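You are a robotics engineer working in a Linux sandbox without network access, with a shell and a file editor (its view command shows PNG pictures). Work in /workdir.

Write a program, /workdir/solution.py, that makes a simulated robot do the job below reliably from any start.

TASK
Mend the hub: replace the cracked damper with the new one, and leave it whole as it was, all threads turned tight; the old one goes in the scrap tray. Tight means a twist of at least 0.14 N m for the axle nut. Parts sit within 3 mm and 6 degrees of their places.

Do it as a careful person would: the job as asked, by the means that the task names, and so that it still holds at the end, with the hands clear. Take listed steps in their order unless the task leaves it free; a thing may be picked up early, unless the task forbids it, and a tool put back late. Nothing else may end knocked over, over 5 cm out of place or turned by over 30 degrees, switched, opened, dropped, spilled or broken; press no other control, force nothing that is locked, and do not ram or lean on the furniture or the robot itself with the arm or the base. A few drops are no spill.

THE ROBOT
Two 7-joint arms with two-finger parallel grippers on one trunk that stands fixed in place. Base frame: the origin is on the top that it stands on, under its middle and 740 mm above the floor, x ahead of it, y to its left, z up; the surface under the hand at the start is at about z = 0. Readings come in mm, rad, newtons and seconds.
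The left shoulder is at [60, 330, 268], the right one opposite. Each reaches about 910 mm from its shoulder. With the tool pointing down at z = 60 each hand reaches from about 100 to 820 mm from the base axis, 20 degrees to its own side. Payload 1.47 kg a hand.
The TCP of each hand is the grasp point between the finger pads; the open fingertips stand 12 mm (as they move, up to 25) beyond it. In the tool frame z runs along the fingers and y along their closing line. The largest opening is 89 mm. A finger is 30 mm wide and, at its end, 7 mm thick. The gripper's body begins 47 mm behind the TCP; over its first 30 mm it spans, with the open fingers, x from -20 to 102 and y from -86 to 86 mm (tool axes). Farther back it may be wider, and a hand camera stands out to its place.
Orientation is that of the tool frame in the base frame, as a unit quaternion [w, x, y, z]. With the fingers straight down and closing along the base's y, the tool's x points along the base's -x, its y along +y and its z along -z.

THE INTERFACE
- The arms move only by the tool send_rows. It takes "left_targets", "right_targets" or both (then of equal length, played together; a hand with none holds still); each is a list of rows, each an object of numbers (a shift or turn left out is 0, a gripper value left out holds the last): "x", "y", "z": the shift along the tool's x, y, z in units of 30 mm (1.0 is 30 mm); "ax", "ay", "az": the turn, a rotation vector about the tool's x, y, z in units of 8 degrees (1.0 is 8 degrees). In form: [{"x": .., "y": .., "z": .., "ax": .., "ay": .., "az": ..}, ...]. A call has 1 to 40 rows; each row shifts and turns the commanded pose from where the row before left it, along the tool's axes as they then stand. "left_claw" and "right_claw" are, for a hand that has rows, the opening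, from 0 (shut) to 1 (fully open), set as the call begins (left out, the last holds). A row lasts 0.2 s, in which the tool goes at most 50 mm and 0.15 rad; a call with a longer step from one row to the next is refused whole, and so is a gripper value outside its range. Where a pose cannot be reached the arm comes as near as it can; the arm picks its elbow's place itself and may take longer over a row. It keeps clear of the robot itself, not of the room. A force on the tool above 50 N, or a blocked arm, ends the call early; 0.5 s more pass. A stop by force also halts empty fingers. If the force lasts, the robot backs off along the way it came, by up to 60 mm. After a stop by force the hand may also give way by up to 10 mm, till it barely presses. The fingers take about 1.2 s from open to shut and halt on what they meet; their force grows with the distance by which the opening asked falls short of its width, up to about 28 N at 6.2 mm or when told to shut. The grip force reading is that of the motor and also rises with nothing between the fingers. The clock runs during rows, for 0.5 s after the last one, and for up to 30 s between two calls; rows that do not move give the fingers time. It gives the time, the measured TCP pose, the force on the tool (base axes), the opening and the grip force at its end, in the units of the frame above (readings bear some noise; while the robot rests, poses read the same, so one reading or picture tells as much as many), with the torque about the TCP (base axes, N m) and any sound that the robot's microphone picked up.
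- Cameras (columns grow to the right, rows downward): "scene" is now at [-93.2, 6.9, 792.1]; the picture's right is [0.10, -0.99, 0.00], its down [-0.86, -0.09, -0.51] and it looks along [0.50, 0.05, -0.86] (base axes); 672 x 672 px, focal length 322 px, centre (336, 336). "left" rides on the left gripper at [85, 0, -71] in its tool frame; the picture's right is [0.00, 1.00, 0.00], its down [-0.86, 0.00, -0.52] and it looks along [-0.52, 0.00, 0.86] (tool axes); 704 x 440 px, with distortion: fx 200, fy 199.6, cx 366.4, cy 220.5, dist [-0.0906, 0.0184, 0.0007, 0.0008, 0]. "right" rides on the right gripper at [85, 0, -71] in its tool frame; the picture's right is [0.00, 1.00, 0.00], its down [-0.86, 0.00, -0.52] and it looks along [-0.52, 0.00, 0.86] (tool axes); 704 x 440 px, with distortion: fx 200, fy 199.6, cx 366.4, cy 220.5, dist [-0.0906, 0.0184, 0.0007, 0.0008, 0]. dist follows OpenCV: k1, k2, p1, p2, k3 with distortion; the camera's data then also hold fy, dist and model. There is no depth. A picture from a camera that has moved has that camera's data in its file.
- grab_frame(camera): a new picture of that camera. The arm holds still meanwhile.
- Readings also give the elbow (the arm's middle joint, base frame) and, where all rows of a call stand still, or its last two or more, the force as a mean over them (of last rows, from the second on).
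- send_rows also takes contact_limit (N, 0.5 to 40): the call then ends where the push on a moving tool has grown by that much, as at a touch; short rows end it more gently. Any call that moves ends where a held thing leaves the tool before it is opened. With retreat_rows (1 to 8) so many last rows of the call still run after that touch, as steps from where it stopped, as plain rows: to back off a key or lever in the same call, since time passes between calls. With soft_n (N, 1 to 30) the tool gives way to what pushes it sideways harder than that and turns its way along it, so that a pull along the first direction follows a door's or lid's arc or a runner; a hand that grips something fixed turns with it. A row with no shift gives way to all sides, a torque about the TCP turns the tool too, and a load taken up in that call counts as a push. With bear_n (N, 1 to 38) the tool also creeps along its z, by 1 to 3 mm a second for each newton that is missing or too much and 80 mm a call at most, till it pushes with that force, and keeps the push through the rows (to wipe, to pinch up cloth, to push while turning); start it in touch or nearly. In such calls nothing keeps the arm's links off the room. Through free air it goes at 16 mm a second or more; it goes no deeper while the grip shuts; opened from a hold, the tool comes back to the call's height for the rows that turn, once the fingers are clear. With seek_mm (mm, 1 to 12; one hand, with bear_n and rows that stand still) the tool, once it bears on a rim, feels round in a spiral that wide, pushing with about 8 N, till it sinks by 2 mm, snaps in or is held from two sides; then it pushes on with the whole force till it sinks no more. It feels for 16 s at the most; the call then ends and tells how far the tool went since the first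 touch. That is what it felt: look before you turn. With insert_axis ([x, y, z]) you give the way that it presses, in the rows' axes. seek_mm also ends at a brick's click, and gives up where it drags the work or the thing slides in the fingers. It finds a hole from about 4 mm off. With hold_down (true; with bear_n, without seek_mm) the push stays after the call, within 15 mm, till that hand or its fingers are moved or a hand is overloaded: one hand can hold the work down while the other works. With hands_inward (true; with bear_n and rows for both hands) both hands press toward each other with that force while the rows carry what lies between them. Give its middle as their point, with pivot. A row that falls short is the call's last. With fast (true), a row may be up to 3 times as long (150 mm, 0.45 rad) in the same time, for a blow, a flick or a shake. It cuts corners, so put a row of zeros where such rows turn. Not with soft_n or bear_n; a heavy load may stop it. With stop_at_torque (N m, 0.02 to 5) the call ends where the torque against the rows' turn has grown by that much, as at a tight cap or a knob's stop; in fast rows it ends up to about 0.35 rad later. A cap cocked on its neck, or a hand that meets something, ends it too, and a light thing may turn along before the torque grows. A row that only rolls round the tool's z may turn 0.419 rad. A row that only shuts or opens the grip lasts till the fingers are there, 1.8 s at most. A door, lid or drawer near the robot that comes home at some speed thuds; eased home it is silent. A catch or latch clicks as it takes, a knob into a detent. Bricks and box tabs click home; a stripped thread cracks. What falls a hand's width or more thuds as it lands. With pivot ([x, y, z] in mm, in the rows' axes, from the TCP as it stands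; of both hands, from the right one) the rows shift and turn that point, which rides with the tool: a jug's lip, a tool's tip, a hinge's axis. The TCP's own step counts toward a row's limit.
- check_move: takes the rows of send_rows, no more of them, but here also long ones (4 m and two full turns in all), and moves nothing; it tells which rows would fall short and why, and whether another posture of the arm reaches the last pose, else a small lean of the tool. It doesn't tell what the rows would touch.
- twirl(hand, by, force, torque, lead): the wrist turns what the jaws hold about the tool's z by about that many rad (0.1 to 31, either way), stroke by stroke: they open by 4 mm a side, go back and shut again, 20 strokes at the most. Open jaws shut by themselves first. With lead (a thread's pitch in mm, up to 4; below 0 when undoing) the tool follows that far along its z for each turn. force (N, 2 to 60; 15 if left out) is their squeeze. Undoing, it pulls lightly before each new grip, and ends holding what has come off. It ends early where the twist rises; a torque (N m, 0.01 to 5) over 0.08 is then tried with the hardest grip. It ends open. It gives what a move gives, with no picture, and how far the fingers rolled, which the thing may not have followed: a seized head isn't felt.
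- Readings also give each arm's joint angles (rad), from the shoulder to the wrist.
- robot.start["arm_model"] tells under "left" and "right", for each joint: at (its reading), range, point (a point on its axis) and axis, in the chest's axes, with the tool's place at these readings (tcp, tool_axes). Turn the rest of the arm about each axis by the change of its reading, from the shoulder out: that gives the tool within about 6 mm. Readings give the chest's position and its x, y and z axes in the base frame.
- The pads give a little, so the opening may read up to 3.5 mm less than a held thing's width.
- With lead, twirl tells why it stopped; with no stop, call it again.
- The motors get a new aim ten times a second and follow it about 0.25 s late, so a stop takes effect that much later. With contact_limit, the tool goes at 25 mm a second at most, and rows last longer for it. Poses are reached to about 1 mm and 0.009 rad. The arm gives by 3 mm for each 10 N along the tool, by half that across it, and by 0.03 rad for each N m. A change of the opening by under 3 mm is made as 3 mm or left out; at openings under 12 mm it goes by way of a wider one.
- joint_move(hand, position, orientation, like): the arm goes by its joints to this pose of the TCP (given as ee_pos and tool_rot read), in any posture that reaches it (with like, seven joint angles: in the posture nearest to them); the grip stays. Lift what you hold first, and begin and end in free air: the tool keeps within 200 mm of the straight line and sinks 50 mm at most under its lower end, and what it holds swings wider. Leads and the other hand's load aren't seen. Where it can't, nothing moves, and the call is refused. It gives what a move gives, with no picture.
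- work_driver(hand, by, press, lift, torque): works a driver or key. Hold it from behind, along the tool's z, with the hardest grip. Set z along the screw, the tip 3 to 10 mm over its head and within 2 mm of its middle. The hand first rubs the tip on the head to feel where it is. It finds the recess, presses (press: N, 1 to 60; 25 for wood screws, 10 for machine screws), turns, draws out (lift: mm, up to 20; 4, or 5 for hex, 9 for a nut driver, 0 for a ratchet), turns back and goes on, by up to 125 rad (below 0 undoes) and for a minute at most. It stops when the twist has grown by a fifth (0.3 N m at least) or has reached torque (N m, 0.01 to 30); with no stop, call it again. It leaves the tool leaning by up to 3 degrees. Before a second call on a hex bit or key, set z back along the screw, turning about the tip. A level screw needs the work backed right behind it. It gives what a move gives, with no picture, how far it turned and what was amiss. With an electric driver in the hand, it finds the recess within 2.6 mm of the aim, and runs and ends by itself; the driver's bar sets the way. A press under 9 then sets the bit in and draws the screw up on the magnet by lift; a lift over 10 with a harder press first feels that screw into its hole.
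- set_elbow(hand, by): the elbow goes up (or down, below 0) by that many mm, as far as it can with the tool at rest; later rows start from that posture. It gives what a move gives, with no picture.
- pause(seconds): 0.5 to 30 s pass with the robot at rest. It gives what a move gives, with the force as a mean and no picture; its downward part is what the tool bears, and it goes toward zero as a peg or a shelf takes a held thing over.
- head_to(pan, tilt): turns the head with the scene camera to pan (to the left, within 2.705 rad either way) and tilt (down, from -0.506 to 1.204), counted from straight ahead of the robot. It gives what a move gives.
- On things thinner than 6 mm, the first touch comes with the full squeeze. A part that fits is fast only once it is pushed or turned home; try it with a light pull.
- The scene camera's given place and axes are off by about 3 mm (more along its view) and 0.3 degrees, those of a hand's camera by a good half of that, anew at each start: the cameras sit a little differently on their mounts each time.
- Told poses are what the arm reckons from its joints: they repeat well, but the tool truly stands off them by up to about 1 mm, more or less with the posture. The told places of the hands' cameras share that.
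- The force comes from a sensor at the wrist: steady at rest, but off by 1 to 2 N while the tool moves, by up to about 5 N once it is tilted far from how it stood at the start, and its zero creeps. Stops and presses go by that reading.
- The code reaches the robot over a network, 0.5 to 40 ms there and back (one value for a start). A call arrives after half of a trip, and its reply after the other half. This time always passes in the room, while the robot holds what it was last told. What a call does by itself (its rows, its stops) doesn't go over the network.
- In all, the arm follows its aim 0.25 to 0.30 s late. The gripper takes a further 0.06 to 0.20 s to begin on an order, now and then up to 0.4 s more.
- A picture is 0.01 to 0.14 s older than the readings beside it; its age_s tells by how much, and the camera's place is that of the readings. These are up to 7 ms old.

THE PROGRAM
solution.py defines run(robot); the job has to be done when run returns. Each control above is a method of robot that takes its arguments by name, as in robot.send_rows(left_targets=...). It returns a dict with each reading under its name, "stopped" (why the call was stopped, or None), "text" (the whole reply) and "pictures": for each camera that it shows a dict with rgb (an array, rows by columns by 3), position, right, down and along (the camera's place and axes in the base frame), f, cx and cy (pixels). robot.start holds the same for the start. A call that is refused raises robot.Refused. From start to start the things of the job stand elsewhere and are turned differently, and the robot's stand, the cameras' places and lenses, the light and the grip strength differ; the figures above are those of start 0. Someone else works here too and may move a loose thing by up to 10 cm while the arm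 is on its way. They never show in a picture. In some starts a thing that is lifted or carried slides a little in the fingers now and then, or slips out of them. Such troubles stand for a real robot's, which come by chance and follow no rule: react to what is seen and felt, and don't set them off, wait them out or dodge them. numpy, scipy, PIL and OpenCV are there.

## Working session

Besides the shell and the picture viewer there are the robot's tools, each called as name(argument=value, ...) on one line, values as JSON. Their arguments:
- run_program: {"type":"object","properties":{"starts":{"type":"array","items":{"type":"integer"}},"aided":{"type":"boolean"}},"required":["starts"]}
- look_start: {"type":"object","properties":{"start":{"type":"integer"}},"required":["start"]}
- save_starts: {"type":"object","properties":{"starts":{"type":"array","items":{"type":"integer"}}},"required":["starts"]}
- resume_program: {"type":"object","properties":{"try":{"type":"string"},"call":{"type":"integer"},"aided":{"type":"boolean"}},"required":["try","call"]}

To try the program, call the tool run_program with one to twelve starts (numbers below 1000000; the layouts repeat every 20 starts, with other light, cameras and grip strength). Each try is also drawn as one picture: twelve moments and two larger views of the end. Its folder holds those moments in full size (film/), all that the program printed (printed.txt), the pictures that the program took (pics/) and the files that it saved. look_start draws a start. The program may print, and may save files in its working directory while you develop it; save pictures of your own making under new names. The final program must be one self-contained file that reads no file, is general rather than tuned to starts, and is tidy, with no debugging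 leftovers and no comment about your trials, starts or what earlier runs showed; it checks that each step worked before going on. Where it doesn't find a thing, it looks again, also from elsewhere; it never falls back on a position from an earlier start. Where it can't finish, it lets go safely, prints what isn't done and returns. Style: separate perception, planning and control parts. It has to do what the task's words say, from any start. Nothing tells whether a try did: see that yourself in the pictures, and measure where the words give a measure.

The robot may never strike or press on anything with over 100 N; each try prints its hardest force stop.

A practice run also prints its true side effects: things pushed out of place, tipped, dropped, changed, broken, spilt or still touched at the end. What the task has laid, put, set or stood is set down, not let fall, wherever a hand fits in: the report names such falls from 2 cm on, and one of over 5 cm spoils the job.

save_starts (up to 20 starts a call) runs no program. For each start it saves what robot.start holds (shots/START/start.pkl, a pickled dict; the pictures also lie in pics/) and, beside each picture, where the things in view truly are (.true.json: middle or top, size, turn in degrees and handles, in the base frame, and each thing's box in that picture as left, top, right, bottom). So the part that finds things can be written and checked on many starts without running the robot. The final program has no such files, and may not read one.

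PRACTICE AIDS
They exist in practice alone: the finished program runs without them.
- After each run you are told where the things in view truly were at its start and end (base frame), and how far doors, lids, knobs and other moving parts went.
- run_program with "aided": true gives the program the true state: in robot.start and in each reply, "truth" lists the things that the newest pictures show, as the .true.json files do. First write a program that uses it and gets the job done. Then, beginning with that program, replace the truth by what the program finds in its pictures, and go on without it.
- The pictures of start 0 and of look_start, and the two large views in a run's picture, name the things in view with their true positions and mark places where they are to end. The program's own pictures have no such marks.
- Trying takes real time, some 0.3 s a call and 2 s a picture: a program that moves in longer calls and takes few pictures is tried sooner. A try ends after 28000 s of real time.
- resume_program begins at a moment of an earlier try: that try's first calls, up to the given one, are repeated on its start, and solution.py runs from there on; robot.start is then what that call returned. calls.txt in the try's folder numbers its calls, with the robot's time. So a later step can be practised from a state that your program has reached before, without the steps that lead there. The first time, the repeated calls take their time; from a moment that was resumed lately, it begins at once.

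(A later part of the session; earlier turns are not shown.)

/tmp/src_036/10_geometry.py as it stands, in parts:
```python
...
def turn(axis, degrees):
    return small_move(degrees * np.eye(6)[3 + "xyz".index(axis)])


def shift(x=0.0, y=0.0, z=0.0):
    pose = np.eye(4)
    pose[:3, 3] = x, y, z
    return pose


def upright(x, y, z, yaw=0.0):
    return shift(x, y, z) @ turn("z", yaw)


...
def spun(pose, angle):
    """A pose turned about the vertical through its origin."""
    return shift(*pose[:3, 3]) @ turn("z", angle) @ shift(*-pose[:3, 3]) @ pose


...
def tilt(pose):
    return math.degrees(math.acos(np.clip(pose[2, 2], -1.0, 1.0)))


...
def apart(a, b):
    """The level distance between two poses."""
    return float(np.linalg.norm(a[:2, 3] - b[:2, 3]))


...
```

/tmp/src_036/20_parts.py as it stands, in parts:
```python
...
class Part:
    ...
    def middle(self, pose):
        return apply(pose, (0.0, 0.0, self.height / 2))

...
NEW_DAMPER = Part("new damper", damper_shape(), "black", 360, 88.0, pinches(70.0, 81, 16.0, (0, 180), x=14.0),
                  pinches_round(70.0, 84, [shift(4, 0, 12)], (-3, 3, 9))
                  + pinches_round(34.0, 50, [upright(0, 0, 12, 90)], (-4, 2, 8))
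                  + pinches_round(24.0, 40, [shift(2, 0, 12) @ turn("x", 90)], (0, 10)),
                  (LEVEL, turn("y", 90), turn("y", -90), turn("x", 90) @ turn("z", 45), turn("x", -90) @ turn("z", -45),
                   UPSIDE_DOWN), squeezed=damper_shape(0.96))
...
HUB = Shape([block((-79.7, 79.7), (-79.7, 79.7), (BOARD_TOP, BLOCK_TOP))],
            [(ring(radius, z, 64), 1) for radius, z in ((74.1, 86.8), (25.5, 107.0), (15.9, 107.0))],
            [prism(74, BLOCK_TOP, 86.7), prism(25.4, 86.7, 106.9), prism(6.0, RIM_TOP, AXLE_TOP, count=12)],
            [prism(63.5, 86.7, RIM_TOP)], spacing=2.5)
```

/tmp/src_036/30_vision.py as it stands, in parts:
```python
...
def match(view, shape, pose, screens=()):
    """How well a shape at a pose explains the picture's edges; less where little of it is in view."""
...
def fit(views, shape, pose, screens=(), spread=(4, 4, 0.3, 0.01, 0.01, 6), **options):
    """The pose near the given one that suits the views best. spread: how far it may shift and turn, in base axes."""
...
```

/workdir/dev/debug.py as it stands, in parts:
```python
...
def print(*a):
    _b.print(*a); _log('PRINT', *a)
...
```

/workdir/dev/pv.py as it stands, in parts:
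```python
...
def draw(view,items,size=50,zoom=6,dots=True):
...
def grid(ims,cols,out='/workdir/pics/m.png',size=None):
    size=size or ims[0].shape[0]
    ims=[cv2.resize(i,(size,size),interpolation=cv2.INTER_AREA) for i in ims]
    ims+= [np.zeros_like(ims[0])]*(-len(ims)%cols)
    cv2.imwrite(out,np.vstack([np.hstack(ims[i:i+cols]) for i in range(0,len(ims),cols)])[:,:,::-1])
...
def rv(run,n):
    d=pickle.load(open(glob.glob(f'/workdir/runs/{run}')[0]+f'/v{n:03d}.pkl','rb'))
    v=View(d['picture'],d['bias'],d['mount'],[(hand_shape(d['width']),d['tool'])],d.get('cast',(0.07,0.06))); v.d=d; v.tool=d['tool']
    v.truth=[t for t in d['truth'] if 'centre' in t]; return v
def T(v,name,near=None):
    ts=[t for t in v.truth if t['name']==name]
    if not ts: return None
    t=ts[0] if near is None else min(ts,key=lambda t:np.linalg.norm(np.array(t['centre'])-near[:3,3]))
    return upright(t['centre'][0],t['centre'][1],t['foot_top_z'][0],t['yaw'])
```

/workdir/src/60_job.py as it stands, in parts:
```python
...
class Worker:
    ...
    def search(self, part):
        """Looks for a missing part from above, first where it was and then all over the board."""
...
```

```bash
cd /workdir; cat > dev/t41.py <<'EOF'
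exec(open('/workdir/dev/t21.py').read().split("if __name__")[0])
import re
def cases(pat, firstonly=True):
    for f in sorted(glob.glob(f'/workdir/runs/{pat}/log.txt')):
        run=f.split('/')[-2]; n=None; fresh=False
        for l in open(f):
            m=re.search(r'\] look (\d+)',l)
            if m: n=int(m.group(1))
            if "_claw': 0.0" in l: fresh=True
            if 'held new damper' in l and (fresh or not firstonly):
                fresh=False; yield run,n,l
def curve(a):
    run,n,l=a
    try: v=rv(run,n)
    except Exception as e: return None
    held=v.d['load'][1]; tool=v.tool; sh=NEW_DAMPER.squeezed
    out=[]
    for sw in range(-30,31,6):
        seed=tool@turn('y',sw)@held if PIV=='tcp' else tool@shift(z=PIV)@turn('y',sw)@shift(z=-PIV)@held
        p=fit([v],sh,seed,[],(1.5,1.5,1.5,0.1,0.1,2.5))
        out.append(match(v,sh,p))
    t=T(v,'damper',tool@held); tt=[t for t in v.truth if t['name']=='damper']
    tt=min(tt,key=lambda t:np.linalg.norm(np.array(t['centre'])-NEW_DAMPER.middle(tool@held)))['tilt'] if tt else None
    return f"{run:12s} v{n:3d} tool t{180-tilt(tool):.0f} true {tt} "+' '.join(f'{100*x:3.0f}' for x in out)+f'  best {range(-30,31,6)[int(np.argmax(out))]} gain {max(out)-out[5]:.2f}'
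PIV=12
if __name__=='__main__':
    from multiprocessing import Pool
    cs=[c for p in sys.argv[1:] for c in cases(p)]
    with Pool(2) as P:
        for r in P.map(curve,cs): 
            if r: print(r)
EOF
python3 dev/t41.py '02[036]_*' '03[178]_*'
```

```text
020_start24  v 37 tool t0 true 2  35  39  29  48  47  46  37  32  21  10   7  best -12 gain 0.02
020_start25  v 37 tool t0 true 0  39  40  29  44  46  46  41  36  27  16   9  best -6 gain 0.01
020_start26  v 37 tool t0 true 0  22  28  30  35  48  56  46  31  30  20  28  best 0 gain 0.00
020_start26  v 50 tool t1 true 0  31  34  25  35  37  46  36  31  20  11   4  best 0 gain 0.00
020_start27  v 38 tool t0 true 4  40  42  35  52  45  48  37  30  16   9   8  best -12 gain 0.05
020_start28  v 37 tool t0 true 0  17  25  24  27  47  54  45  29  27  22  29  best 0 gain 0.00
020_start29  v 38 tool t0 true 0  37  40  29  36  40  41  34  30  20  10   7  best 0 gain 0.00
020_start30  v 49 tool t0 true 0  31  35  23  30  35  36  33  30  18  10   5  best 0 gain 0.00
020_start31  v 41 tool t0 true 0  36  38  32  37  39  40  34  31  21  12   3  best 0 gain 0.00
020_start32  v 40 tool t0 true 0  35  38  36  42  44  49  40  36  28  16  11  best 0 gain 0.00
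020_start33  v 37 tool t0 true 0  37  40  40  39  47  48  37  32  25  12   6  best 0 gain 0.00
020_start34  v 37 tool t0 true 0  20  23  20  26  45  49  43  22  21  15  25  best 0 gain 0.00
020_start35  v 37 tool t0 true 0  35  39  33  41  41  42  37  33  22  13   7  best 0 gain 0.00
023_start42  v 53 tool t0 true 0  32  35  31  35  40  41  34  28  21  10   5  best 0 gain 0.00
023_start43  v 71 tool t0 true 0  35  36  28  36  41  41  36  31  21   9   4  best -6 gain 0.01
023_start43  v 84 tool t0 true 0  33  36  30  39  42  41  35  31  19   8   3  best -6 gain 0.01
023_start43  v100 tool t1 true 0  34  35  21  40  43  42  36  31  20   9   4  best -6 gain 0.01
026_start46  v 37 tool t0 true None  39  41  31  49  47  48  40  35  21  11   9  best -12 gain 0.01
026_start47  v 54 tool t0 true None  31  35  30  49  51  49  44  36  27  16   7  best -6 gain 0.02
026_start48  v 37 tool t0 true None  42  44  38  48  50  48  42  35  26  14   5  best -6 gain 0.02
026_start48  v 56 tool t0 true None  37  41  38  40  44  46  37  32  23  11   6  best 0 gain 0.00
026_start49  v 37 tool t0 true None  31  36  28  33  36  37  32  27  19   7   6  best 0 gain 0.00
026_start50  v 37 tool t0 true None  32  31  23  36  38  41  33  28  17  10  -0  best 0 gain 0.00
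026_start50  v 50 tool t0 true None  32  30  19  33  38  41  36  31  22   9   5  best 0 gain 0.00
026_start50  v 63 tool t0 true None  32  34  23  35  39  45  36  33  24  11   5  best 0 gain 0.00
026_start51  v 39 tool t0 true None  34  37  27  40  39  42  36  32  20  11   8  best 0 gain 0.00
026_start52  v 44 tool t0 true None  43  43  36  44  46  44  37  31  25  11   5  best -6 gain 0.02
026_start53  v 37 tool t0 true None  44  47  47  47  49  50  40  36  27  16  12  best 0 gain 0.00
026_start54  v 37 tool t0 true None  36  39  38  35  40  43  35  31  23   9   5  best 0 gain 0.00
026_start54  v 53 tool t0 true None  36  40  36  35  40  43  34  29  18   7   5  best 0 gain 0.00
026_start54  v 69 tool t0 true None  36  38  33  36  40  42  35  31  21  13   7  best 0 gain 0.00
026_start54  v 85 tool t0 true None  36  39  37  35  39  45  35  31  22  11   5  best 0 gain 0.00
026_start55  v 37 tool t0 true None  36  40  26  36  39  44  37  33  22  12   8  best 0 gain 0.00
026_start55  v 50 tool t0 true None  29  32  22  34  37  43  35  29  19  10   4  best 0 gain 0.00
026_start55  v 63 tool t1 true None  26  32  21  35  39  44  37  31  19   9   5  best 0 gain 0.00
026_start56  v 37 tool t0 true None  27  28  19  40  40  43  34  27  14   4   7  best 0 gain 0.00
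026_start57  v 53 tool t0 true None  42  43  38  42  46  45  37  33  22  11   7  best -6 gain 0.01
031_start10  v 98 tool t0 true 1  36  41  34  48  48  50  45  39  29  18  13  best 0 gain 0.00
031_start14  v 68 tool t0 true 0  38  40  34  33  45  47  38  33  23  11   3  best 0 gain 0.00
031_start15  v101 tool t0 true 1  33  33  24  38  40  41  33  26  16  13   8  best 0 gain 0.00
031_start39  v118 tool t0 true 0  36  37  32  49  52  52  46  40  30  19   9  best 0 gain 0.00
031_start40  v108 tool t0 true 0  35  40  33  37  40  41  38  34  26  13  10  best 0 gain 0.00
031_start41  v 99 tool t0 true 0  38  41  36  40  40  41  38  33  24  13   6  best -24 gain 0.00
037_start58  v 37 tool t0 true None  39  41  33  35  44  46  37  31  23  10   4  best 0 gain 0.00
037_start59  v 37 tool t0 true None  38  42  39  43  43  46  38  34  24  13  10  best 0 gain 0.00
037_start60  v 37 tool t0 true None  37  39  31  44  37  38  31  23  11   4   6  best -12 gain 0.06
037_start65  v 37 tool t0 true None  37  39  31  39  42  44  35  30  20  10   6  best 0 gain 0.00
037_start66  v 59 tool t0 true None  49  51  45  45  43  46  37  31  19   8   5  best -24 gain 0.05
037_start66  v 67 tool t0 true None  38  40  31  41  40  42  32  28  17   7   2  best 0 gain 0.00
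037_start67  v 37 tool t0 true None  33  41  33  38  42  46  40  35  24  14   9  best 0 gain 0.00
037_start68  v 37 tool t0 true None  38  41  34  50  50  50  42  37  24  10   8  best -6 gain 0.00
037_start69  v 37 tool t0 true None  32  38  24  36  39  43  34  30  21   9   5  best 0 gain 0.00
038_start47  v 77 tool t0 true None  32  38  31  37  46  47  40  33  25  18   4  best 0 gain 0.00
038_start50  v 70 tool t0 true None  32  34  21  33  36  40  33  29  21  11   4  best 0 gain 0.00
038_start61  v 71 tool t0 true None  36  36  31  33  36  38  32  29  22   9   3  best 0 gain 0.00
038_start61  v 82 tool t0 true None  39  41  27  50  46  46  40  30  19  11   8  best -12 gain 0.04
038_start62  v 73 tool t0 true None  39  41  34  47  48  47  39  33  23  12   5  best -6 gain 0.01
038_start63  v 70 tool t0 true None  32  36  30  32  36  38  35  30  23  13   7  best 0 gain 0.00
038_start64  v 70 tool t0 true None  35  35  30  38  42  44  36  31  21  12   6  best 0 gain 0.00
```

```bash
cd /workdir; cat > dev/t42.py <<'EOF'
exec(open('/workdir/dev/t41.py').read().split("if __name__")[0])
ims=[]
for run,n in [('031_start14',68),('026_start55',37),('038_start61',71)]:
    v=rv(run,n); held=v.d['load'][1]; e=v.tool@held
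    ims.append(draw(v,[(NEW_DAMPER.shape,e)],size=90,zoom=4,dots=False))
    for sh in (NEW_DAMPER.shape,NEW_DAMPER.squeezed):
        p=fit([v],sh,e,[],(1,1,0.1,0.1,0.1,1.5)); print(run,ps(e),ps(p),round(match(v,sh,e),2),round(match(v,sh,p),2), [ (t['centre'],t['foot_top_z'],t['yaw'],t['tilt']) for t in v.truth if t['name']=='damper' and t['centre'][2]>120])
        ims.append(draw(v,[(sh,p)],size=90,zoom=4))
grid(ims,3,size=480)
EOF
python3 dev/t42.py
```

```text
Traceback (most recent call last):
  File "/workdir/dev/t42.py", line 1, in <module>
    exec(open('/workdir/dev/t41.py').read().split("if __name__")[0])
    ~~~~^^^^^^^^^^^^^^^^^^^^^^^^^^^^^^^^^^^^^^^^^^^^^^^^^^^^^^^^^^^^
  File "<string>", line 1
    exec(open('/workdir/dev/t21.py').read().split("
                                                  ^
SyntaxError: unterminated string literal (detected at line 1)
```

View /workdir/pics/m.png

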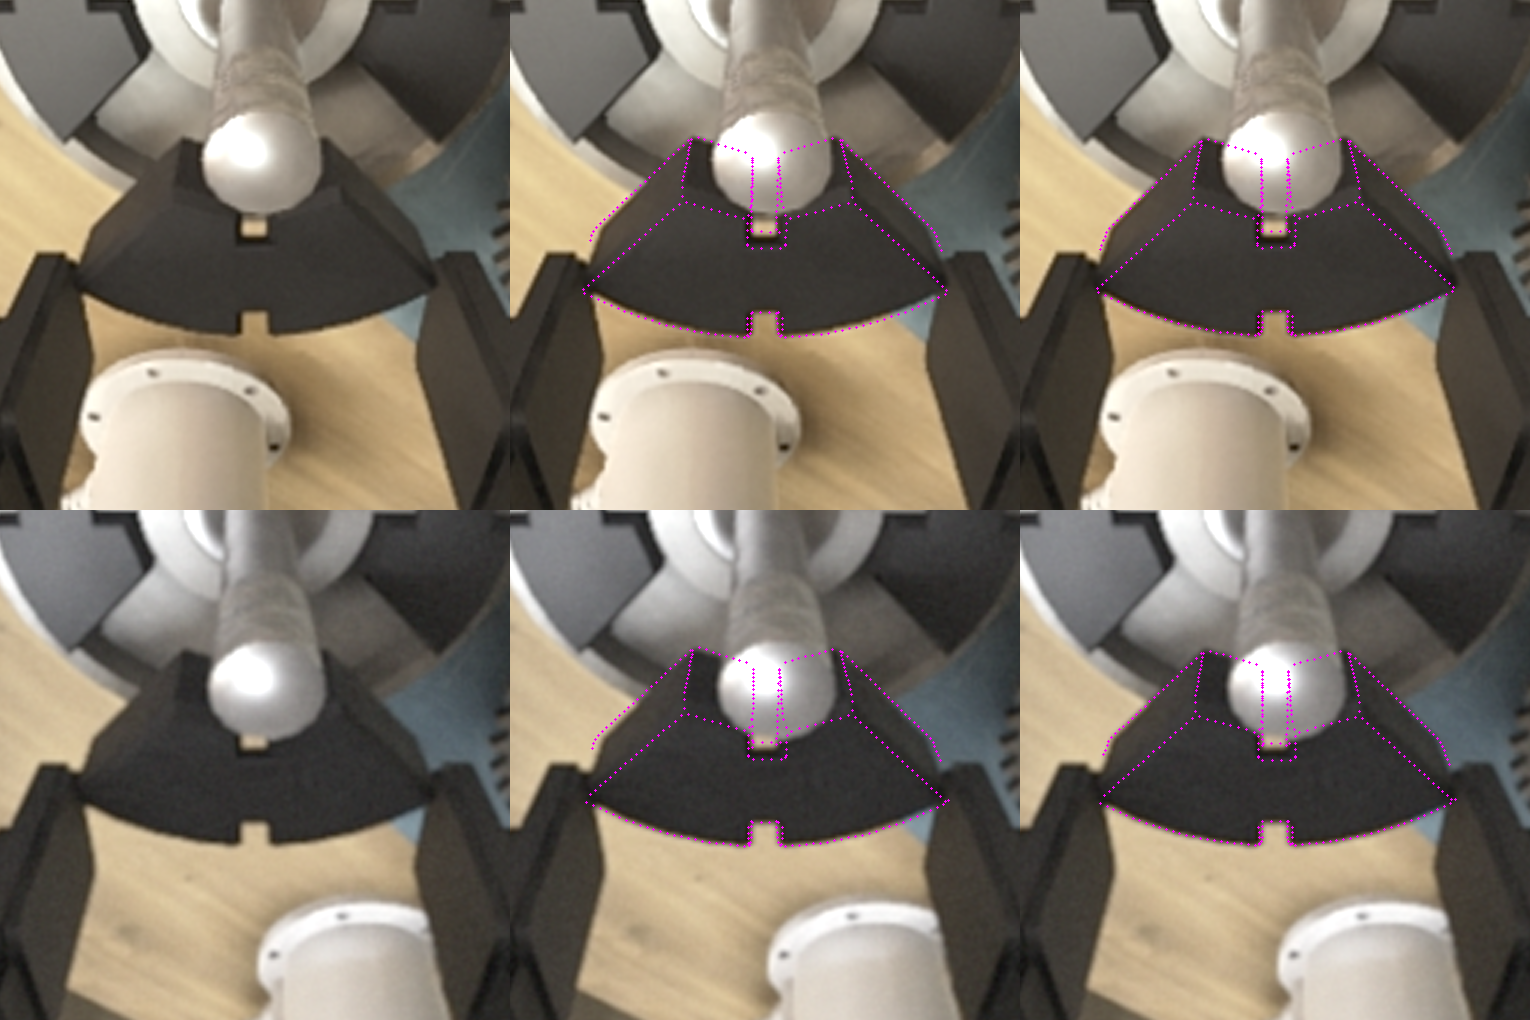

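```bash
cd /workdir; cat > dev/t41.py <<'EOF'
exec(open('/workdir/dev/t21.py').read().split("if __n"+"ame__")[0])
import re
def cases(pat, firstonly=False):
    for f in sorted(glob.glob(f'/workdir/runs/{pat}/log.txt')):
        run=f.split('/')[-2]; n=None; fresh=False; hub=None; k=0
        for l in open(f):
            m=re.search(r'\] look (\d+)',l)
            if m: n=int(m.group(1))
            m=re.search(r'hub \w+ \(([-\d.]+),([-\d.]+),0.0 h([-\d.]+)',l)
            if m: hub=upright(float(m[1]),float(m[2]),0,float(m[3]))
            if "_claw': 0.0" in l: k=0
            if 'held new damper' in l and hub is not None:
                k+=1
                if k<=2: yield run,n,hub,k
def curve(a):
    run,n,hub,k=a
    try: v=rv(run,n)
    except Exception as e: return None
    held=v.d['load'][1]; tool=v.tool; sh=NEW_DAMPER.squeezed; S=[(HUB,hub)]
    if apart(tool@held,hub)>60 or (k>1 and not v.truth): return None
    out=[]
    for sw in SW:
        seed=tool@shift(z=PIV)@turn('y',sw)@shift(z=-PIV)@held
        out.append(match(v,sh,fit([v],sh,seed,S,(1,1,1,0.1,0.1,2.5)),S))
    tt=[t for t in v.truth if t['name']=='damper']
    tt=min(tt,key=lambda t:np.linalg.norm(np.array(t['centre'])-NEW_DAMPER.middle(tool@held)))['tilt'] if tt else None
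    lev=[fit([v],sh,spun(tool@held,a),S,(1,1,.1,.1,.1,1.5)) for a in (0,-4,4)]; lev=max(match(v,sh,p,S) for p in lev)
    fr=[fit([v],sh,tool @ shift(*held[:3, 3]) @ turn("y", s) @ shift(*-held[:3, 3]) @ held,S,(1.5,1.5,3,4,4,1.5)) for s in (-24,-12,0,12,24)]
    fr=max(fr,key=lambda p:match(v,sh,p,S))
    return f"{run[:3]}_{run[9:]:3s} v{n:3d} k{k} true {str(tt):4s} "+' '.join(f'{100*x:3.0f}' for x in out)+f' best {SW[int(np.argmax(out))]:3d} gain {max(out)-out[3]:.2f} | level {lev:.2f} free +{match(v,sh,fr,S)-lev:.2f} t{tilt(fr):.0f}'
PIV=12; SW=(-24,-16,-8,0,8,16,24)
if __name__=='__main__':
    from multiprocessing import Pool
    cs=[c for p in sys.argv[1:] for c in cases(p)]
    with Pool(2) as P:
        for r in P.map(curve,cs): 
            if r: print(r)
EOF
python3 dev/t41.py '020_*' '02[1-57-9]_*' '03[0-8]_*'
```

```text
020_24  v 37 k1 true 2     52  40  67  58  43  26  10 best  -8 gain 0.09 | level 0.58 free +0.09 t9
020_24  v 38 k2 true 1     52  43  64  60  43  24  11 best  -8 gain 0.04 | level 0.60 free +0.03 t8
020_25  v 37 k1 true 0     45  39  59  60  49  35  16 best   0 gain 0.00 | level 0.60 free +-0.01 t2
020_26  v 37 k1 true 0     28  31  46  56  43  30  21 best   0 gain 0.00 | level 0.55 free +0.00 t1
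020_26  v 38 k2 true 4     26  28  47  47  33  21  21 best  -8 gain 0.01 | level 0.46 free +0.06 t3
020_26  v 50 k1 true 0     49  40  57  65  49  30  13 best   0 gain 0.00 | level 0.68 free +-0.03 t2
020_27  v 38 k1 true 4     60  52  65  59  41  22   8 best  -8 gain 0.06 | level 0.59 free +0.09 t11
020_28  v 37 k1 true 0     25  22  44  54  44  28  22 best   0 gain 0.00 | level 0.55 free +-0.01 t1
020_29  v 38 k1 true 0     46  35  56  57  45  28  11 best   0 gain 0.00 | level 0.57 free +-0.01 t1
020_30  v 49 k1 true 0     44  40  56  55  46  26  15 best  -8 gain 0.02 | level 0.55 free +0.05 t7
020_31  v 41 k1 true 0     51  49  65  62  49  29  13 best  -8 gain 0.03 | level 0.63 free +-0.01 t0
020_32  v 40 k1 true 0     49  42  61  65  49  34  16 best   0 gain 0.00 | level 0.65 free +-0.01 t1
020_33  v 37 k1 true 0     50  38  66  65  50  38  17 best  -8 gain 0.01 | level 0.65 free +0.01 t7
020_34  v 37 k1 true 0     23  22  45  49  40  22  20 best   0 gain 0.00 | level 0.49 free +-0.01 t0
020_35  v 37 k1 true 0     47  45  64  60  48  30  10 best  -8 gain 0.04 | level 0.60 free +0.01 t2
021_36  v 44 k1 true 1     30  30  35  50  31  32  27 best   0 gain 0.00 | level 0.50 free +0.03 t0
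021_37  v 37 k1 true 0     32  33  40  62  37  32  28 best   0 gain 0.00 | level 0.62 free +-0.00 t0
021_38  v 37 k1 true 0     47  40  51  49  40  27  15 best  -8 gain 0.02 | level 0.50 free +-0.02 t1
021_38  v 38 k2 true 0     48  38  51  54  42  32  13 best   0 gain 0.00 | level 0.54 free +0.00 t1
023_42  v 53 k1 true 0     48  42  61  60  48  32  15 best  -8 gain 0.01 | level 0.60 free +0.00 t8
023_43  v 71 k1 true 0     48  39  63  58  48  31  10 best  -8 gain 0.05 | level 0.58 free +0.04 t8
023_43  v 72 k2 true 0     50  45  65  61  50  33  12 best  -8 gain 0.04 | level 0.62 free +0.04 t7
023_43  v 84 k1 true 0     50  40  61  60  48  29  10 best  -8 gain 0.01 | level 0.61 free +0.01 t7
023_43  v 85 k2 true 0     47  38  63  60  47  34  16 best  -8 gain 0.03 | level 0.56 free +0.08 t8
023_43  v100 k1 true 0     51  39  66  60  50  31  13 best  -8 gain 0.06 | level 0.62 free +0.04 t7
027_54  v  4 k1 true None  52  41  64  67  49  36  15 best   0 gain 0.00 | level 0.67 free +0.00 t1
028_54  v  5 k1 true None  59  61  64  65  46  24  13 best   0 gain 0.00 | level 0.66 free +0.04 t2
031_10  v 98 k1 true 1     46  41  60  61  51  29  14 best   0 gain 0.00 | level 0.61 free +-0.00 t0
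031_14  v 68 k1 true 0     55  42  62  63  48  32  12 best   0 gain 0.00 | level 0.64 free +-0.00 t0
031_15  v101 k1 true 1     51  44  65  64  51  31  19 best  -8 gain 0.01 | level 0.65 free +0.00 t1
031_39  v118 k1 true 0     48  40  62  63  49  34  11 best   0 gain 0.00 | level 0.64 free +-0.00 t1
031_40  v108 k1 true 0     45  39  59  58  50  34  16 best  -8 gain 0.01 | level 0.59 free +0.00 t1
031_41  v 99 k1 true 0     48  41  65  61  52  36  13 best  -8 gain 0.04 | level 0.63 free +-0.01 t1
037_58  v 37 k1 true None  54  40  63  64  47  32  13 best   0 gain 0.00 | level 0.64 free +-0.00 t8
037_59  v 37 k1 true None  47  38  60  64  47  35  16 best   0 gain 0.00 | level 0.64 free +-0.00 t1
037_60  v 37 k1 true None  55  51  64  61  49  26  15 best  -8 gain 0.02 | level 0.61 free +0.06 t10
037_65  v 37 k1 true None  51  43  64  63  46  29  13 best  -8 gain 0.01 | level 0.63 free +0.02 t8
037_66  v 59 k1 true None  63  51  67  60  45  21  14 best  -8 gain 0.07 | level 0.60 free +0.09 t10
037_66  v 67 k1 true None  55  58  61  62  47  27  11 best   0 gain 0.00 | level 0.62 free +0.03 t11
037_67  v 37 k1 true None  46  39  63  68  53  34  14 best   0 gain 0.00 | level 0.69 free +-0.01 t1
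037_68  v 37 k1 true None  53  51  67  61  47  26   7 best  -8 gain 0.06 | level 0.61 free +0.05 t7
037_69  v 37 k1 true None  49  38  60  63  47  30  13 best   0 gain 0.00 | level 0.63 free +0.00 t1
038_47  v 77 k1 true None  48  38  60  62  51  32  14 best   0 gain 0.00 | level 0.62 free +-0.00 t0
038_50  v 70 k1 true None  46  39  60  61  51  33  15 best   0 gain 0.00 | level 0.62 free +-0.00 t1
038_61  v 71 k1 true None  52  44  64  60  48  33  12 best  -8 gain 0.04 | level 0.60 free +0.03 t8
038_61  v 82 k1 true None  54  42  64  63  46  26  14 best  -8 gain 0.02 | level 0.62 free +0.04 t10
038_62  v 73 k1 true None  55  45  66  62  46  31  12 best  -8 gain 0.05 | level 0.62 free +0.03 t8
038_63  v 70 k1 true None  42  39  56  53  45  33  16 best  -8 gain 0.03 | level 0.54 free +0.02 t9
038_64  v 70 k1 true None  46  40  64  64  47  31  13 best   0 gain 0.00 | level 0.64 free +-0.00 t1
```

```bash
cd /workdir; grep -H "held new damper" runs/02[7-9]_*/log.txt runs/03[0-6]_*/log.txt | cut -c6-170; sed -i 's/if k<=2: yield/if k<=9: yield/; s/ or (k>1 and not v.truth)//' dev/t41.py; python3 dev/t41.py '02[78]_*' '026_start54'
```

```text
027_start54/log.txt:[399] held new damper exp (256.0,-184.5,128.8 h-134.7 t0.1) -> (256.4,-184.0,128.8 h-134.5 t0.1) m 0.59 
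027_start54/log.txt:[408] held new damper exp (256.2,-184.2,128.2 h-135.0 t0.2) -> (255.9,-184.1,128.2 h-135.0 t0.2) m 0.58 
027_start54/log.txt:[416] held new damper exp (255.3,-183.7,128.6 h-135.1 t0.2) -> (255.5,-183.6,128.5 h-135.0 t0.2) m 0.58 
027_start54/log.txt:[425] held new damper exp (255.7,-183.9,128.8 h-134.9 t0.1) -> (255.5,-184.2,128.8 h-135.0 t0.1) m 0.57 
027_start54/log.txt:[433] held new damper exp (255.5,-184.0,129.1 h-134.7 t0.3) -> (256.1,-183.6,129.1 h-134.6 t0.3) m 0.57 
027_start54/log.txt:[442] held new damper exp (255.7,-183.8,128.6 h-134.5 t0.2) -> (255.2,-183.7,128.6 h-134.5 t0.2) m 0.58 
027_start54/log.txt:[450] held new damper exp (256.5,-184.1,129.2 h-135.0 t0.2) -> (256.5,-184.7,129.2 h-135.1 t0.2) m 0.58 
027_start54/log.txt:[457] held new damper exp (256.4,-184.0,128.5 h-134.8 t0.3) -> (256.4,-183.5,128.5 h-134.6 t0.3) m 0.56 
027_start54/log.txt:[466] held new damper exp (254.9,-184.4,128.8 h-135.0 t0.1) -> (255.5,-184.0,128.8 h-135.1 t0.1) m 0.54 
027_start54/log.txt:[473] held new damper exp (255.7,-183.7,128.6 h-135.1 t0.1) -> (255.9,-183.7,128.7 h-135.1 t0.1) m 0.59 
027_start54/log.txt:[481] held new damper exp (254.9,-184.8,128.6 h-135.1 t0.3) -> (255.1,-184.7,128.7 h-135.1 t0.3) m 0.55 
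027_start54/log.txt:[488] held new damper exp (256.3,-183.5,128.6 h-134.7 t0.1) -> (256.6,-183.1,128.6 h-134.5 t0.2) m 0.55 
027_start54/log.txt:[496] held new damper exp (255.4,-184.1,128.0 h-135.3 t0.5) -> (255.9,-183.9,128.1 h-135.5 t0.5) m 0.49 
027_start54/log.txt:[504] held new damper exp (256.3,-183.7,128.5 h-135.1 t0.2) -> (255.5,-183.8,128.5 h-134.5 t0.2) m 0.52 
027_start54/log.txt:[512] held new damper exp (255.4,-183.5,129.4 h-135.1 t0.3) -> (255.4,-183.5,129.5 h-135.6 t0.3) m 0.53 
027_start54/log.txt:[520] held new damper exp (255.4,-183.2,129.1 h-134.4 t0.1) -> (255.4,-183.4,129.2 h-134.6 t0.1) m 0.58 
027_start54/log.txt:[528] held new damper exp (255.6,-182.9,129.1 h-135.1 t0.2) -> (255.6,-182.9,129.2 h-135.0 t0.2) m 0.57 
027_start54/log.txt:[535] held new damper exp (255.8,-184.3,129.2 h-135.0 t0.1) -> (255.5,-185.0,129.2 h-135.0 t0.1) m 0.51 
027_start54/log.txt:[542] held new damper exp (255.6,-184.4,129.5 h-135.1 t0.1) -> (255.7,-183.8,129.5 h-135.1 t0.1) m 0.52 
027_start54/log.txt:[549] held new damper exp (256.4,-184.4,128.8 h-135.0 t0.1) -> (255.7,-185.2,128.8 h-135.0 t0.1) m 0.57 
027_start54/log.txt:[556] held new damper exp (255.6,-183.7,128.7 h-134.7 t0.1) -> (255.6,-183.4,128.6 h-134.5 t0.1) m 0.58 
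027_start54/log.txt:[564] held new damper exp (255.4,-183.8,128.2 h-134.8 t0.1) -> (255.5,-184.2,128.3 h-134.9 t0.1) m 0.59 
027_start54/log.txt:[571] held new damper exp (254.9,-183.8,129.2 h-134.9 t0.2) -> (255.0,-183.4,129.2 h-134.8 t0.2) m 0.56 
027_start54/log.txt:[578] held new damper exp (255.2,-184.0,128.7 h-134.8 t0.3) -> (255.1,-184.1,128.7 h-134.8 t0.3) m 0.58 
028_start54/log.txt:[400] held new damper exp (255.5,-185.0,128.5 h-134.7 t0.3) -> (255.8,-184.4,128.5 h-134.6 t0.3) m 0.55 
028_start54/log.txt:[414] held new damper exp (256.5,-183.6,128.5 h-134.8 t0.2) -> (256.5,-184.0,128.4 h-134.9 t0.2) m 0.55 
028_start54/log.txt:[427] held new damper exp (256.4,-183.7,128.7 h-135.0 t0.4) -> (256.0,-183.7,128.6 h-134.7 t0.4) m 0.47 
028_start54/log.txt:[440] held new damper exp (255.7,-183.4,126.9 h-134.6 t0.2) -> (256.0,-183.2,126.8 h-134.8 t0.2) m 0.56 
028_start54/log.txt:[454] held new damper exp (255.7,-184.1,127.0 h-134.5 t0.4) -> (257.0,-183.1,129.7 h-134.9 t0.4) m 0.58 
028_start54/log.txt:[467] held new damper exp (256.0,-184.6,127.5 h-134.6 t0.1) -> (255.7,-184.9,127.5 h-134.7 t0.1) m 0.56 
028_start54/log.txt:[480] held new damper exp (256.6,-184.5,127.8 h-134.8 t0.3) -> (256.7,-184.7,127.8 h-134.8 t0.3) m 0.56 
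028_start54/log.txt:[492] held new damper exp (256.1,-184.4,129.4 h-134.7 t0.2) -> (256.1,-184.3,129.4 h-134.6 t0.2) m 0.57 
028_start54/log.txt:[499] held new damper exp (256.0,-184.1,129.1 h-134.7 t0.0) -> (256.1,-183.5,129.1 h-134.7 t0.0) m 0.58 
028_start54/log.txt:[509] held new damper exp (256.2,-184.5,129.3 h-134.9 t0.1) -> (256.1,-184.7,129.4 h-134.9 t0.1) m 0.55 
028_start54/log.txt:[520] held new damper exp (256.0,-183.2,129.7 h-134.7 t0.3) -> (256.0,-183.3,129.7 h-134.7 t0.3) m 0.57 
028_start54/log.txt:[543] held new damper exp (255.0,-184.1,127.1 h-134.6 t0.3) -> (254.7,-184.3,127.1 h-134.4 t0.3) m 0.37 
031_start10/log.txt:[1217] held new damper exp (205.4,-83.7,128.7 h-135.4 t0.5) -> (205.5,-84.2,128.7 h-135.3 t0.5) m 0.51 TRUE 205,-84,128/140 h-135 t1
031_start14/log.txt:[699] held new damper exp (256.3,-184.6,130.0 h-135.2 t0.2) -> (257.1,-183.1,130.1 h-134.7 t0.2) m 0.56 TRUE 258,-183,130/142 h-135 t0
031_start15/log.txt:[1114] held new damper exp (255.1,-183.6,129.1 h-135.2 t0.4) -> (255.5,-183.5,129.1 h-134.9 t0.4) m 0.54 TRUE 256,-183,128/141 h-135 t1
031_start39/log.txt:[1151] held new damper exp (256.1,-134.2,128.2 h-134.9 t0.2) -> (257.2,-134.2,128.3 h-135.2 t0.2) m 0.56 TRUE 257,-134,128/140 h-135 t0
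031_start40/log.txt:[1069] held new damper exp (254.5,-132.9,130.6 h-135.1 t0.2) -> (254.2,-133.1,130.6 h-135.4 t0.2) m 0.51 TRUE 255,-133,130/142 h-135 t0
031_start41/log.txt:[1195] held new damper exp (206.5,-233.6,129.4 h-134.6 t0.2) -> (206.2,-233.4,129.5 h-133.8 t0.2) m 0.56 TRUE 206,-234,129/141 h-134 t0
027_54  v  4 k1 true None  52  41  64  67  49  36  15 best   0 gain 0.00 | level 0.67 free +0.00 t1
027_54  v  5 k2 true None  53  43  66  69  51  35  16 best   0 gain 0.00 | level 0.68 free +-0.00 t0
027_54  v  6 k3 true None  49  43  63  67  50  35  16 best   0 gain 0.00 | level 0.67 free +-0.00 t1
027_54  v  7 k4 true None  53  43  66  69  51  36  17 best   0 gain 0.00 | level 0.68 free +0.00 t0
027_54  v  8 k5 true None  52  44  66  69  52  34  16 best   0 gain 0.00 | level 0.69 free +0.00 t0
027_54  v  9 k6 true None  49  42  64  66  51  36  16 best   0 gain 0.00 | level 0.67 free +-0.00 t1
027_54  v 10 k7 true None  49  36  63  67  52  39  17 best   0 gain 0.00 | level 0.67 free +0.01 t3
027_54  v 11 k8 true None  40  30  53  57  62  47  25 best   8 gain 0.05 | level 0.59 free +0.10 t5
027_54  v 12 k9 true None  37  28  46  59  67  51  30 best   8 gain 0.08 | level 0.58 free +0.09 t9
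028_54  v  5 k1 true None  59  61  64  65  46  24  13 best   0 gain 0.00 | level 0.66 free +0.04 t2
028_54  v  7 k2 true None  62  69  67  56  42  21   9 best -16 gain 0.13 | level 0.56 free +0.15 t13
028_54  v  9 k3 true None  57  52  66  67  50  29  14 best   0 gain 0.00 | level 0.67 free +0.06 t2
028_54  v 11 k4 true None  53  47  58  63  42  32  17 best   0 gain 0.00 | level 0.57 free +0.07 t2
028_54  v 13 k5 true None  54  56  62  60  45  25  12 best  -8 gain 0.02 | level 0.60 free +0.04 t3
028_54  v 15 k6 true None  57  58  63  61  43  26  11 best  -8 gain 0.02 | level 0.61 free +0.04 t3
028_54  v 17 k7 true None  49  38  60  62  48  36  18 best   0 gain 0.00 | level 0.63 free +-0.01 t1
028_54  v 19 k8 true None  49  37  59  65  48  36  18 best   0 gain 0.00 | level 0.65 free +-0.00 t2
028_54  v 21 k9 true None  48  35  55  60  46  35  17 best   0 gain 0.00 | level 0.60 free +0.01 t2
026_54  v 37 k1 true None  52  44  65  67  49  36  17 best   0 gain 0.00 | level 0.67 free +-0.00 t0
026_54  v 38 k2 true None  49  40  62  66  49  41  22 best   0 gain 0.00 | level 0.59 free +0.07 t1
026_54  v 39 k3 true None  49  44  60  66  50  42  21 best   0 gain 0.00 | level 0.68 free +-0.01 t2
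026_54  v 40 k4 true None  49  43  57  65  50  42  21 best   0 gain 0.00 | level 0.63 free +0.03 t3
026_54  v 41 k5 true None  48  40  59  65  52  44  23 best   0 gain 0.00 | level 0.61 free +0.07 t3
026_54  v 42 k6 true None  49  42  59  65  51  43  23 best   0 gain 0.00 | level 0.64 free +0.05 t3
026_54  v 53 k1 true None  51  42  65  67  49  31  14 best   0 gain 0.00 | level 0.67 free +0.00 t0
026_54  v 54 k2 true None  48  43  62  66  48  39  23 best   0 gain 0.00 | level 0.56 free +0.10 t1
026_54  v 55 k3 true None  52  43  64  69  48  39  23 best   0 gain 0.00 | level 0.58 free +0.11 t1
026_54  v 56 k4 true None  51  43  62  68  48  39  23 best   0 gain 0.00 | level 0.58 free +0.10 t0
026_54  v 57 k5 true None  46  39  36  66  52  44  27 best   0 gain 0.00 | level 0.56 free +0.13 t3
026_54  v 58 k6 true None  50  44  62  67  48  40  23 best   0 gain 0.00 | level 0.58 free +0.09 t1
026_54  v 69 k1 true None  50  42  65  65  50  34  17 best   0 gain 0.00 | level 0.66 free +-0.01 t1
026_54  v 70 k2 true None  51  42  61  67  49  41  22 best   0 gain 0.00 | level 0.67 free +-0.00 t2
026_54  v 71 k3 true None  48  38  59  64  50  41  24 best   0 gain 0.00 | level 0.64 free +0.02 t3
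026_54  v 72 k4 true None  47  35  58  63  51  41  23 best   0 gain 0.00 | level 0.62 free +0.05 t3
026_54  v 73 k5 true None  47  37  58  65  50  41  24 best   0 gain 0.00 | level 0.63 free +0.04 t2
026_54  v 74 k6 true None  49  43  64  67  51  41  21 best   0 gain 0.00 | level 0.67 free +-0.00 t0
026_54  v 85 k1 true None  50  40  65  69  50  35  16 best   0 gain 0.00 | level 0.70 free +-0.02 t1
```

```bash
cd /workdir; ls -d runs/02[7-9]_* runs/030_*; grep "held new\|contact_limit': 4\|seek\|PRINT\|^\S* plan\|hub False\|=====" runs/028_start54/log.txt | cut -c1-330 | sed 's/ J [-0-9. ]*ez [0-9]*//; s/STOP stopped in row.*/STOP/' | head -60; diff runs/028_start54/solution.py runs/031_start10/solution.py | head -120
```

```text
runs/027_start54
runs/028_start54
runs/029_start54
runs/030_start54
[0] ===== fit the new damper
[0] plan (366.0,27.6,12.1 h-7.7 t0.0) ('right', '(379.8,25.7,46.4 h172.3 t0.0)', 70.0, 1.7)
[400] held new damper exp (255.5,-185.0,128.5 h-134.7 t0.3) -> (255.8,-184.4,128.5 h-134.6 t0.3) m 0.55 
[400] hub False (283.9,-155.7,0.0 h0.1 t0.0) m 0.77 []
[403]    . send_ r 14 {'contact_limit': 4} (246.1,-194.7,139.1 h44.8 t0.5) F [-2.1, 1.8, -0.6] Tz 0.02 w 69.9 STOP
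[414] held new damper exp (256.5,-183.6,128.5 h-134.8 t0.2) -> (256.5,-184.0,128.4 h-134.9 t0.2) m 0.55 
[414] hub False (284.0,-155.6,0.0 h0.2 t0.0) m 0.77 []
[417]    . send_ r 13 {'contact_limit': 4} (247.9,-192.6,140.7 h44.9 t0.5) F [0.6, 0.5, -0.5] Tz -0.02 w 69.9 STOP
[427] held new damper exp (256.4,-183.7,128.7 h-135.0 t0.4) -> (256.0,-183.7,128.6 h-134.7 t0.4) m 0.47 
[427] hub False (284.2,-155.5,0.0 h0.2 t0.0) m 0.79 []
[430]    . send_ r 13 {'contact_limit': 4} (246.4,-192.8,140.0 h44.7 t0.7) F [0.4, 0.0, -0.7] Tz -0.02 w 69.9 STOP
[440] held new damper exp (255.7,-183.4,126.9 h-134.6 t0.2) -> (256.0,-183.2,126.8 h-134.8 t0.2) m 0.56 
[440] hub False (284.1,-155.4,0.0 h0.2 t0.0) m 0.78 []
[444]    . send_ r 13 {'contact_limit': 4} (246.7,-193.6,138.0 h47.0 t0.4) F [1.5, 1.8, -1.1] Tz -0.08 w 69.9 STOP
[454] held new damper exp (255.7,-184.1,127.0 h-134.5 t0.4) -> (257.0,-183.1,129.7 h-134.9 t0.4) m 0.58 
[454] hub False (284.1,-155.5,0.0 h0.2 t0.0) m 0.79 []
[457]    . send_ r 13 {'contact_limit': 4} (242.5,-197.1,137.0 h45.2 t0.6) F [0.0, 0.4, 0.7] Tz -0.01 w 72.3 STOP
[467] held new damper exp (256.0,-184.6,127.5 h-134.6 t0.1) -> (255.7,-184.9,127.5 h-134.7 t0.1) m 0.56 
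[467] hub False (284.2,-155.4,0.0 h0.2 t0.0) m 0.78 []
[470]    . send_ r 13 {'contact_limit': 4} (247.2,-194.7,142.1 h43.4 t0.3) F [-0.1, -0.1, 0.1] Tz 0.01 w 72.3 STOP
[480] held new damper exp (256.6,-184.5,127.8 h-134.8 t0.3) -> (256.7,-184.7,127.8 h-134.8 t0.3) m 0.56 
[480] hub False (284.2,-155.7,0.0 h0.2 t0.0) m 0.78 []
[483]    . send_ r 13 {'contact_limit': 4} (246.5,-196.6,142.0 h45.3 t0.3) F [0.1, 0.7, 0.7] Tz 0.01 w 72.3 STOP
[490]    . send_ r 3 {'bear_n': 4, 'seek_mm': 2} (246.0,-194.8,123.0 h46.1 t0.9) F [0.3, 0.7, 1.0] Tz -0.01 w 72.3 STOP
[492] held new damper exp (256.1,-184.4,129.4 h-134.7 t0.2) -> (256.1,-184.3,129.4 h-134.6 t0.2) m 0.57 
[492] hub False (284.3,-155.7,0.0 h0.2 t0.0) m 0.78 []
[496]    . send_ r 14 {'contact_limit': 4} (247.3,-193.3,122.9 h45.3 t0.5) F [-0.7, -0.4, 1.2] Tz 0.0 w 72.3 STOP
[499] held new damper exp (256.0,-184.1,129.1 h-134.7 t0.0) -> (256.1,-183.5,129.1 h-134.7 t0.0) m 0.58 
[499] hub False (284.1,-155.5,0.0 h0.2 t0.0) m 0.79 []
[502]    . send_ r 13 {'contact_limit': 4} (244.3,-193.9,139.2 h45.3 t0.5) F [0.2, 0.3, -0.7] Tz -0.01 w 72.3 STOP
[506]    . send_ r 3 {'bear_n': 4, 'seek_mm': 2} (245.0,-194.2,122.5 h44.5 t0.7) F [0.1, 0.2, 0.6] Tz -0.01 w 72.3 STOP
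[509] held new damper exp (256.2,-184.5,129.3 h-134.9 t0.1) -> (256.1,-184.7,129.4 h-134.9 t0.1) m 0.55 
[509] hub False (284.2,-155.6,0.0 h0.2 t0.0) m 0.78 []
[512]    . send_ r 13 {'contact_limit': 4} (245.9,-194.9,137.7 h47.5 t0.6) F [0.6, 1.6, -1.3] Tz -0.05 w 72.3 STOP
[518]    . send_ r 3 {'bear_n': 4, 'seek_mm': 2} (246.4,-194.3,123.0 h47.0 t1.1) F [0.0, 0.7, 0.7] Tz -0.01 w 72.3 STOP
[520] held new damper exp (256.0,-183.2,129.7 h-134.7 t0.3) -> (256.0,-183.3,129.7 h-134.7 t0.3) m 0.57 
[520] hub False (284.2,-155.8,0.0 h-0.1 t0.0) m 0.78 []
[523]    . send_ r 13 {'contact_limit': 4} (242.9,-197.1,136.7 h45.0 t0.3) F [-0.4, 0.2, 0.7] Tz 0.0 w 72.3 STOP
[540]    . send_ r 3 {'bear_n': 4, 'seek_mm': 2} (240.0,-199.0,136.8 h45.2 t1.2) F [4.0, -1.8, 3.2] Tz -0.03 w 72.3  ['the right tool went since the first touch: [-3.1, -1.8, 0.2]']
[543] held new damper exp (255.0,-184.1,127.1 h-134.6 t0.3) -> (254.7,-184.3,127.1 h-134.4 t0.3) m 0.37 
[543] hub False (284.2,-155.5,0.0 h0.3 t0.0) m 0.79 []
[546]    . send_ r 13 {'contact_limit': 4} (246.9,-193.8,141.1 h43.4 t0.6) F [-1.0, 1.5, -0.4] Tz 0.03 w 72.3 STOP
[550]    . send_ r 3 {'bear_n': 4, 'seek_mm': 2} (246.5,-192.5,125.1 h43.8 t1.3) F [-0.3, 0.4, 0.6] Tz -0.01 w 72.3 STOP
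    return [(n, (lambda n=n, f=f, k=k: (_S.update(step=k), _log('=====', n), _save(self, k), f()))) for k, (n, f) in enumerate(steps)][first:]
747c747,750
<     """A part's pose in the tool frame, or None. It may have slid or swung in the fingers, but that needs clear evidence."""
---
>     """A part's pose in the tool frame, or None. It may have slid or swung in the fingers, but that needs clear evidence.
> 
>     A soft part swings readily.
>     """
751,752c754,755
<     cases += [(0.2, tool @ shift(*held[:3, 3]) @ turn("y", swing) @ shift(*-held[:3, 3]) @ held, (1.5, 1.5, 3, 4, 4, 1.5))
<               for swing in (-24, -12, 0, 12, 24)]
---
>     cases += [(0.03 if part.squeezed else 0.2, tool @ shift(*held[:3, 3]) @ turn("y", swing) @ shift(*-held[:3, 3]) @ held,
>                (1.5, 1.5, 3, 4, 4, 1.5)) for swing in (-24, -12, 0, 12, 24)]
1211c1214
<         """If shoulder or wrist have twisted far round, goes up high and back into the arm's plainest posture."""
---
>         """If shoulder or wrist have twisted far round, takes the plainest posture again, high up where the upper arm stands upright."""
1212a1216,1217
>             inward = -np.sign(self.shoulder[1])
>             place = self.shoulder + (380, 280 * inward, 130)
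1216,1217c1221,1225
<                 self.link.call("joint_move", hand=self.side, position=(self.shoulder + (260, 0, 130)).tolist(),
<                                orientation=[0, 1, 0, 0], like=[0, -0.7, 0, 2.1, 0, 1.7, 0])
---
>                 with suppress(Unreachable):
>                     self.move(shift(*place - self.aim[:3, 3]) @ self.aim)
>                 with suppress(Mishap):
>                     self.link.call("joint_move", hand=self.side, position=place.tolist(), orientation=[0, 1, 0, 0],
>                                    like=[0.63 * inward, 0, 0, 1.5, 0, 1.6, 0])
1220,1222c1228,1231
<     def seek(self):
<         """Presses the held part on, feeling round for its fit."""
<         self.send([{}] * 3, bear_n=8, seek_mm=3)
---
>     def seek(self, force, width):
>         """Presses the held part on, feeling round for its fit. Returns how far it sank."""
>         height = self.pose[2, 3]
>         self.send([{}] * 3, bear_n=force, seek_mm=width)
1223a1233
>         return height - self.pose[2, 3]
1235c1245
<           in ((0, 0, 0), (0.8, 0, 0), (-0.8, 0, 1.5), (0, 0, -1.5), (0, 1, 3), (0, -1, -3))]
---
>           in ((0, 0, 0), (1, 0, 0), (-1.5, 0, 1.5), (0, 0, -1.5), (1, 1, 3), (0, -1, -3))]
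1514,1516c1524,1526
<         for _ in range(3):
<             if bench.on_axle(goal) and hand.pose[2, 3] > tool[2, 3] + 2:
<                 hand.seek()
---
>         while bench.seated(goal) and hand.pose[2, 3] > tool[2, 3] + 2:
>             if (hand.seek(8, 3) if bench.on_axle(goal) else hand.seek(4, 2)) < 1.5:
>                 break
1748,1780c1758,1783
< RESUME = ('026_start54', 115)
< class Done(BaseException): pass
< def _put(self, hand, goals, host=None):
<     out = open('map.txt', 'w')
<     offs = [(0, 1.5, 0), (-2, 0, 0), (0, -1.5, 0), (0, 0, 2.5), (3.5, 0, 0), (-1.5, 1.5, -2)]
<     for mode in ('wiggle', 'seek'):
<       for x, y, a in offs:
<         goal = self.line_up(hand, goals, host); load = hand.load
<         v = hand.look(); e0 = hand.pose @ load.pose; sw = step_between(e0, fit([v], load.part.squeezed, e0, self.bench.things(), (3, 3, 4, 3, 3, 3)))
<         tool = goal @ upright(x, y, 0, a) @ inverse(load.pose)
<         clear = raised(tool, 31)
<         hand.move(clear)
<         hand.move(raised(tool, -8), pace=3, contact_limit=4)
<         e = step_between(goal, hand.pose @ load.pose); t0 = hand.link.readings['clock']; s = ''
<         if e[2] > 4:
<             if mode == 'seek':
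<                 s = hand.send([{}] * 3, bear_n=4, seek_mm=2); hand.aim = hand.pose
<             else:
<                 start = hand.pose @ load.pose; rows = []; at = hand.pose
<                 for k in range(1, 37):
<                     r = 2.0 * min(k / 18, 1, (36 - k) / 3); ph = k * 2 * math.pi / 9
<                     nxt = start @ upright(r * math.cos(ph), r * math.sin(ph), 0, r * math.sin(ph * 0.4)) @ inverse(load.pose)
<                     rows += rows_between(at, nxt, 45); at = nxt
<                 s = hand.send(rows, bear_n=3); hand.aim = hand.pose
<         e2 = step_between(goal, hand.pose @ load.pose)
<         _b.print(mode, (x, y, a), 'free', sw.round(1), 'at', e.round(1), '->', e2.round(1), 'F', hand.reading('contact_force'), round(hand.link.readings['clock'] - t0), (s or '')[:150], 'held', step_between(inverse(load.grip.tool), load.pose).round(1), file=out); out.flush()
<         hand.move(raised(hand.aim, clear[2, 3] + 10 - hand.aim[2, 3]), pace=8)
<     raise Done
< Worker.put = _put
< _run1 = run
< def run(robot):
<     try: _run1(robot)
<     except Done: pass
---
> 
> # ---------------- practice only: let parts fall on purpose, to exercise the recovery
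> import random as _random
> _take0, _send0 = Worker.take, Hand.send
> _DROP = {'left': None, 'done': {}}
> _CHANCE = globals().get('CHANCE', {'axle nut': .55, 'washer': .5, 'collar': .55, 'sprocket carrier': .35, 'new damper': .8, 'cracked damper': .6})
> def _take(self, part, plan):
>     if 'rng' not in _DROP: _DROP['rng'] = _random.Random(repr(self.hands[0].mount))
>     rng, key = _DROP['rng'], (_S['step'], part.name)
>     _DROP['left'] = rng.randint(3, 24) if key not in _DROP['done'] and rng.random() < _CHANCE[part.name] else None
>     _DROP['done'][key] = True
>     return _take0(self, part, plan)
> Worker.take = _take
> def _send(self, rows, opening=None, **options):
>     if self.load and _DROP['left'] is not None:
>         if options: _DROP['left'] = None
>         elif _DROP['left'] < len(rows):
>             k, _DROP['left'] = _DROP['left'], None
>             if k: _send0(self, rows[:k])
>             load, self.load = self.load, None
>             _log('FORCED DROP', load.part.name, _ps(self.pose @ load.pose))
>             _send0(self, rows[k:k + 2], load.grip.opening); self.aim = self.pose
>             raise Slip(load.part, self.pose @ load.pose)
>         else: _DROP['left'] -= len(rows)
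>     return _send0(self, rows, opening, **options)
> Hand.send = _send
```

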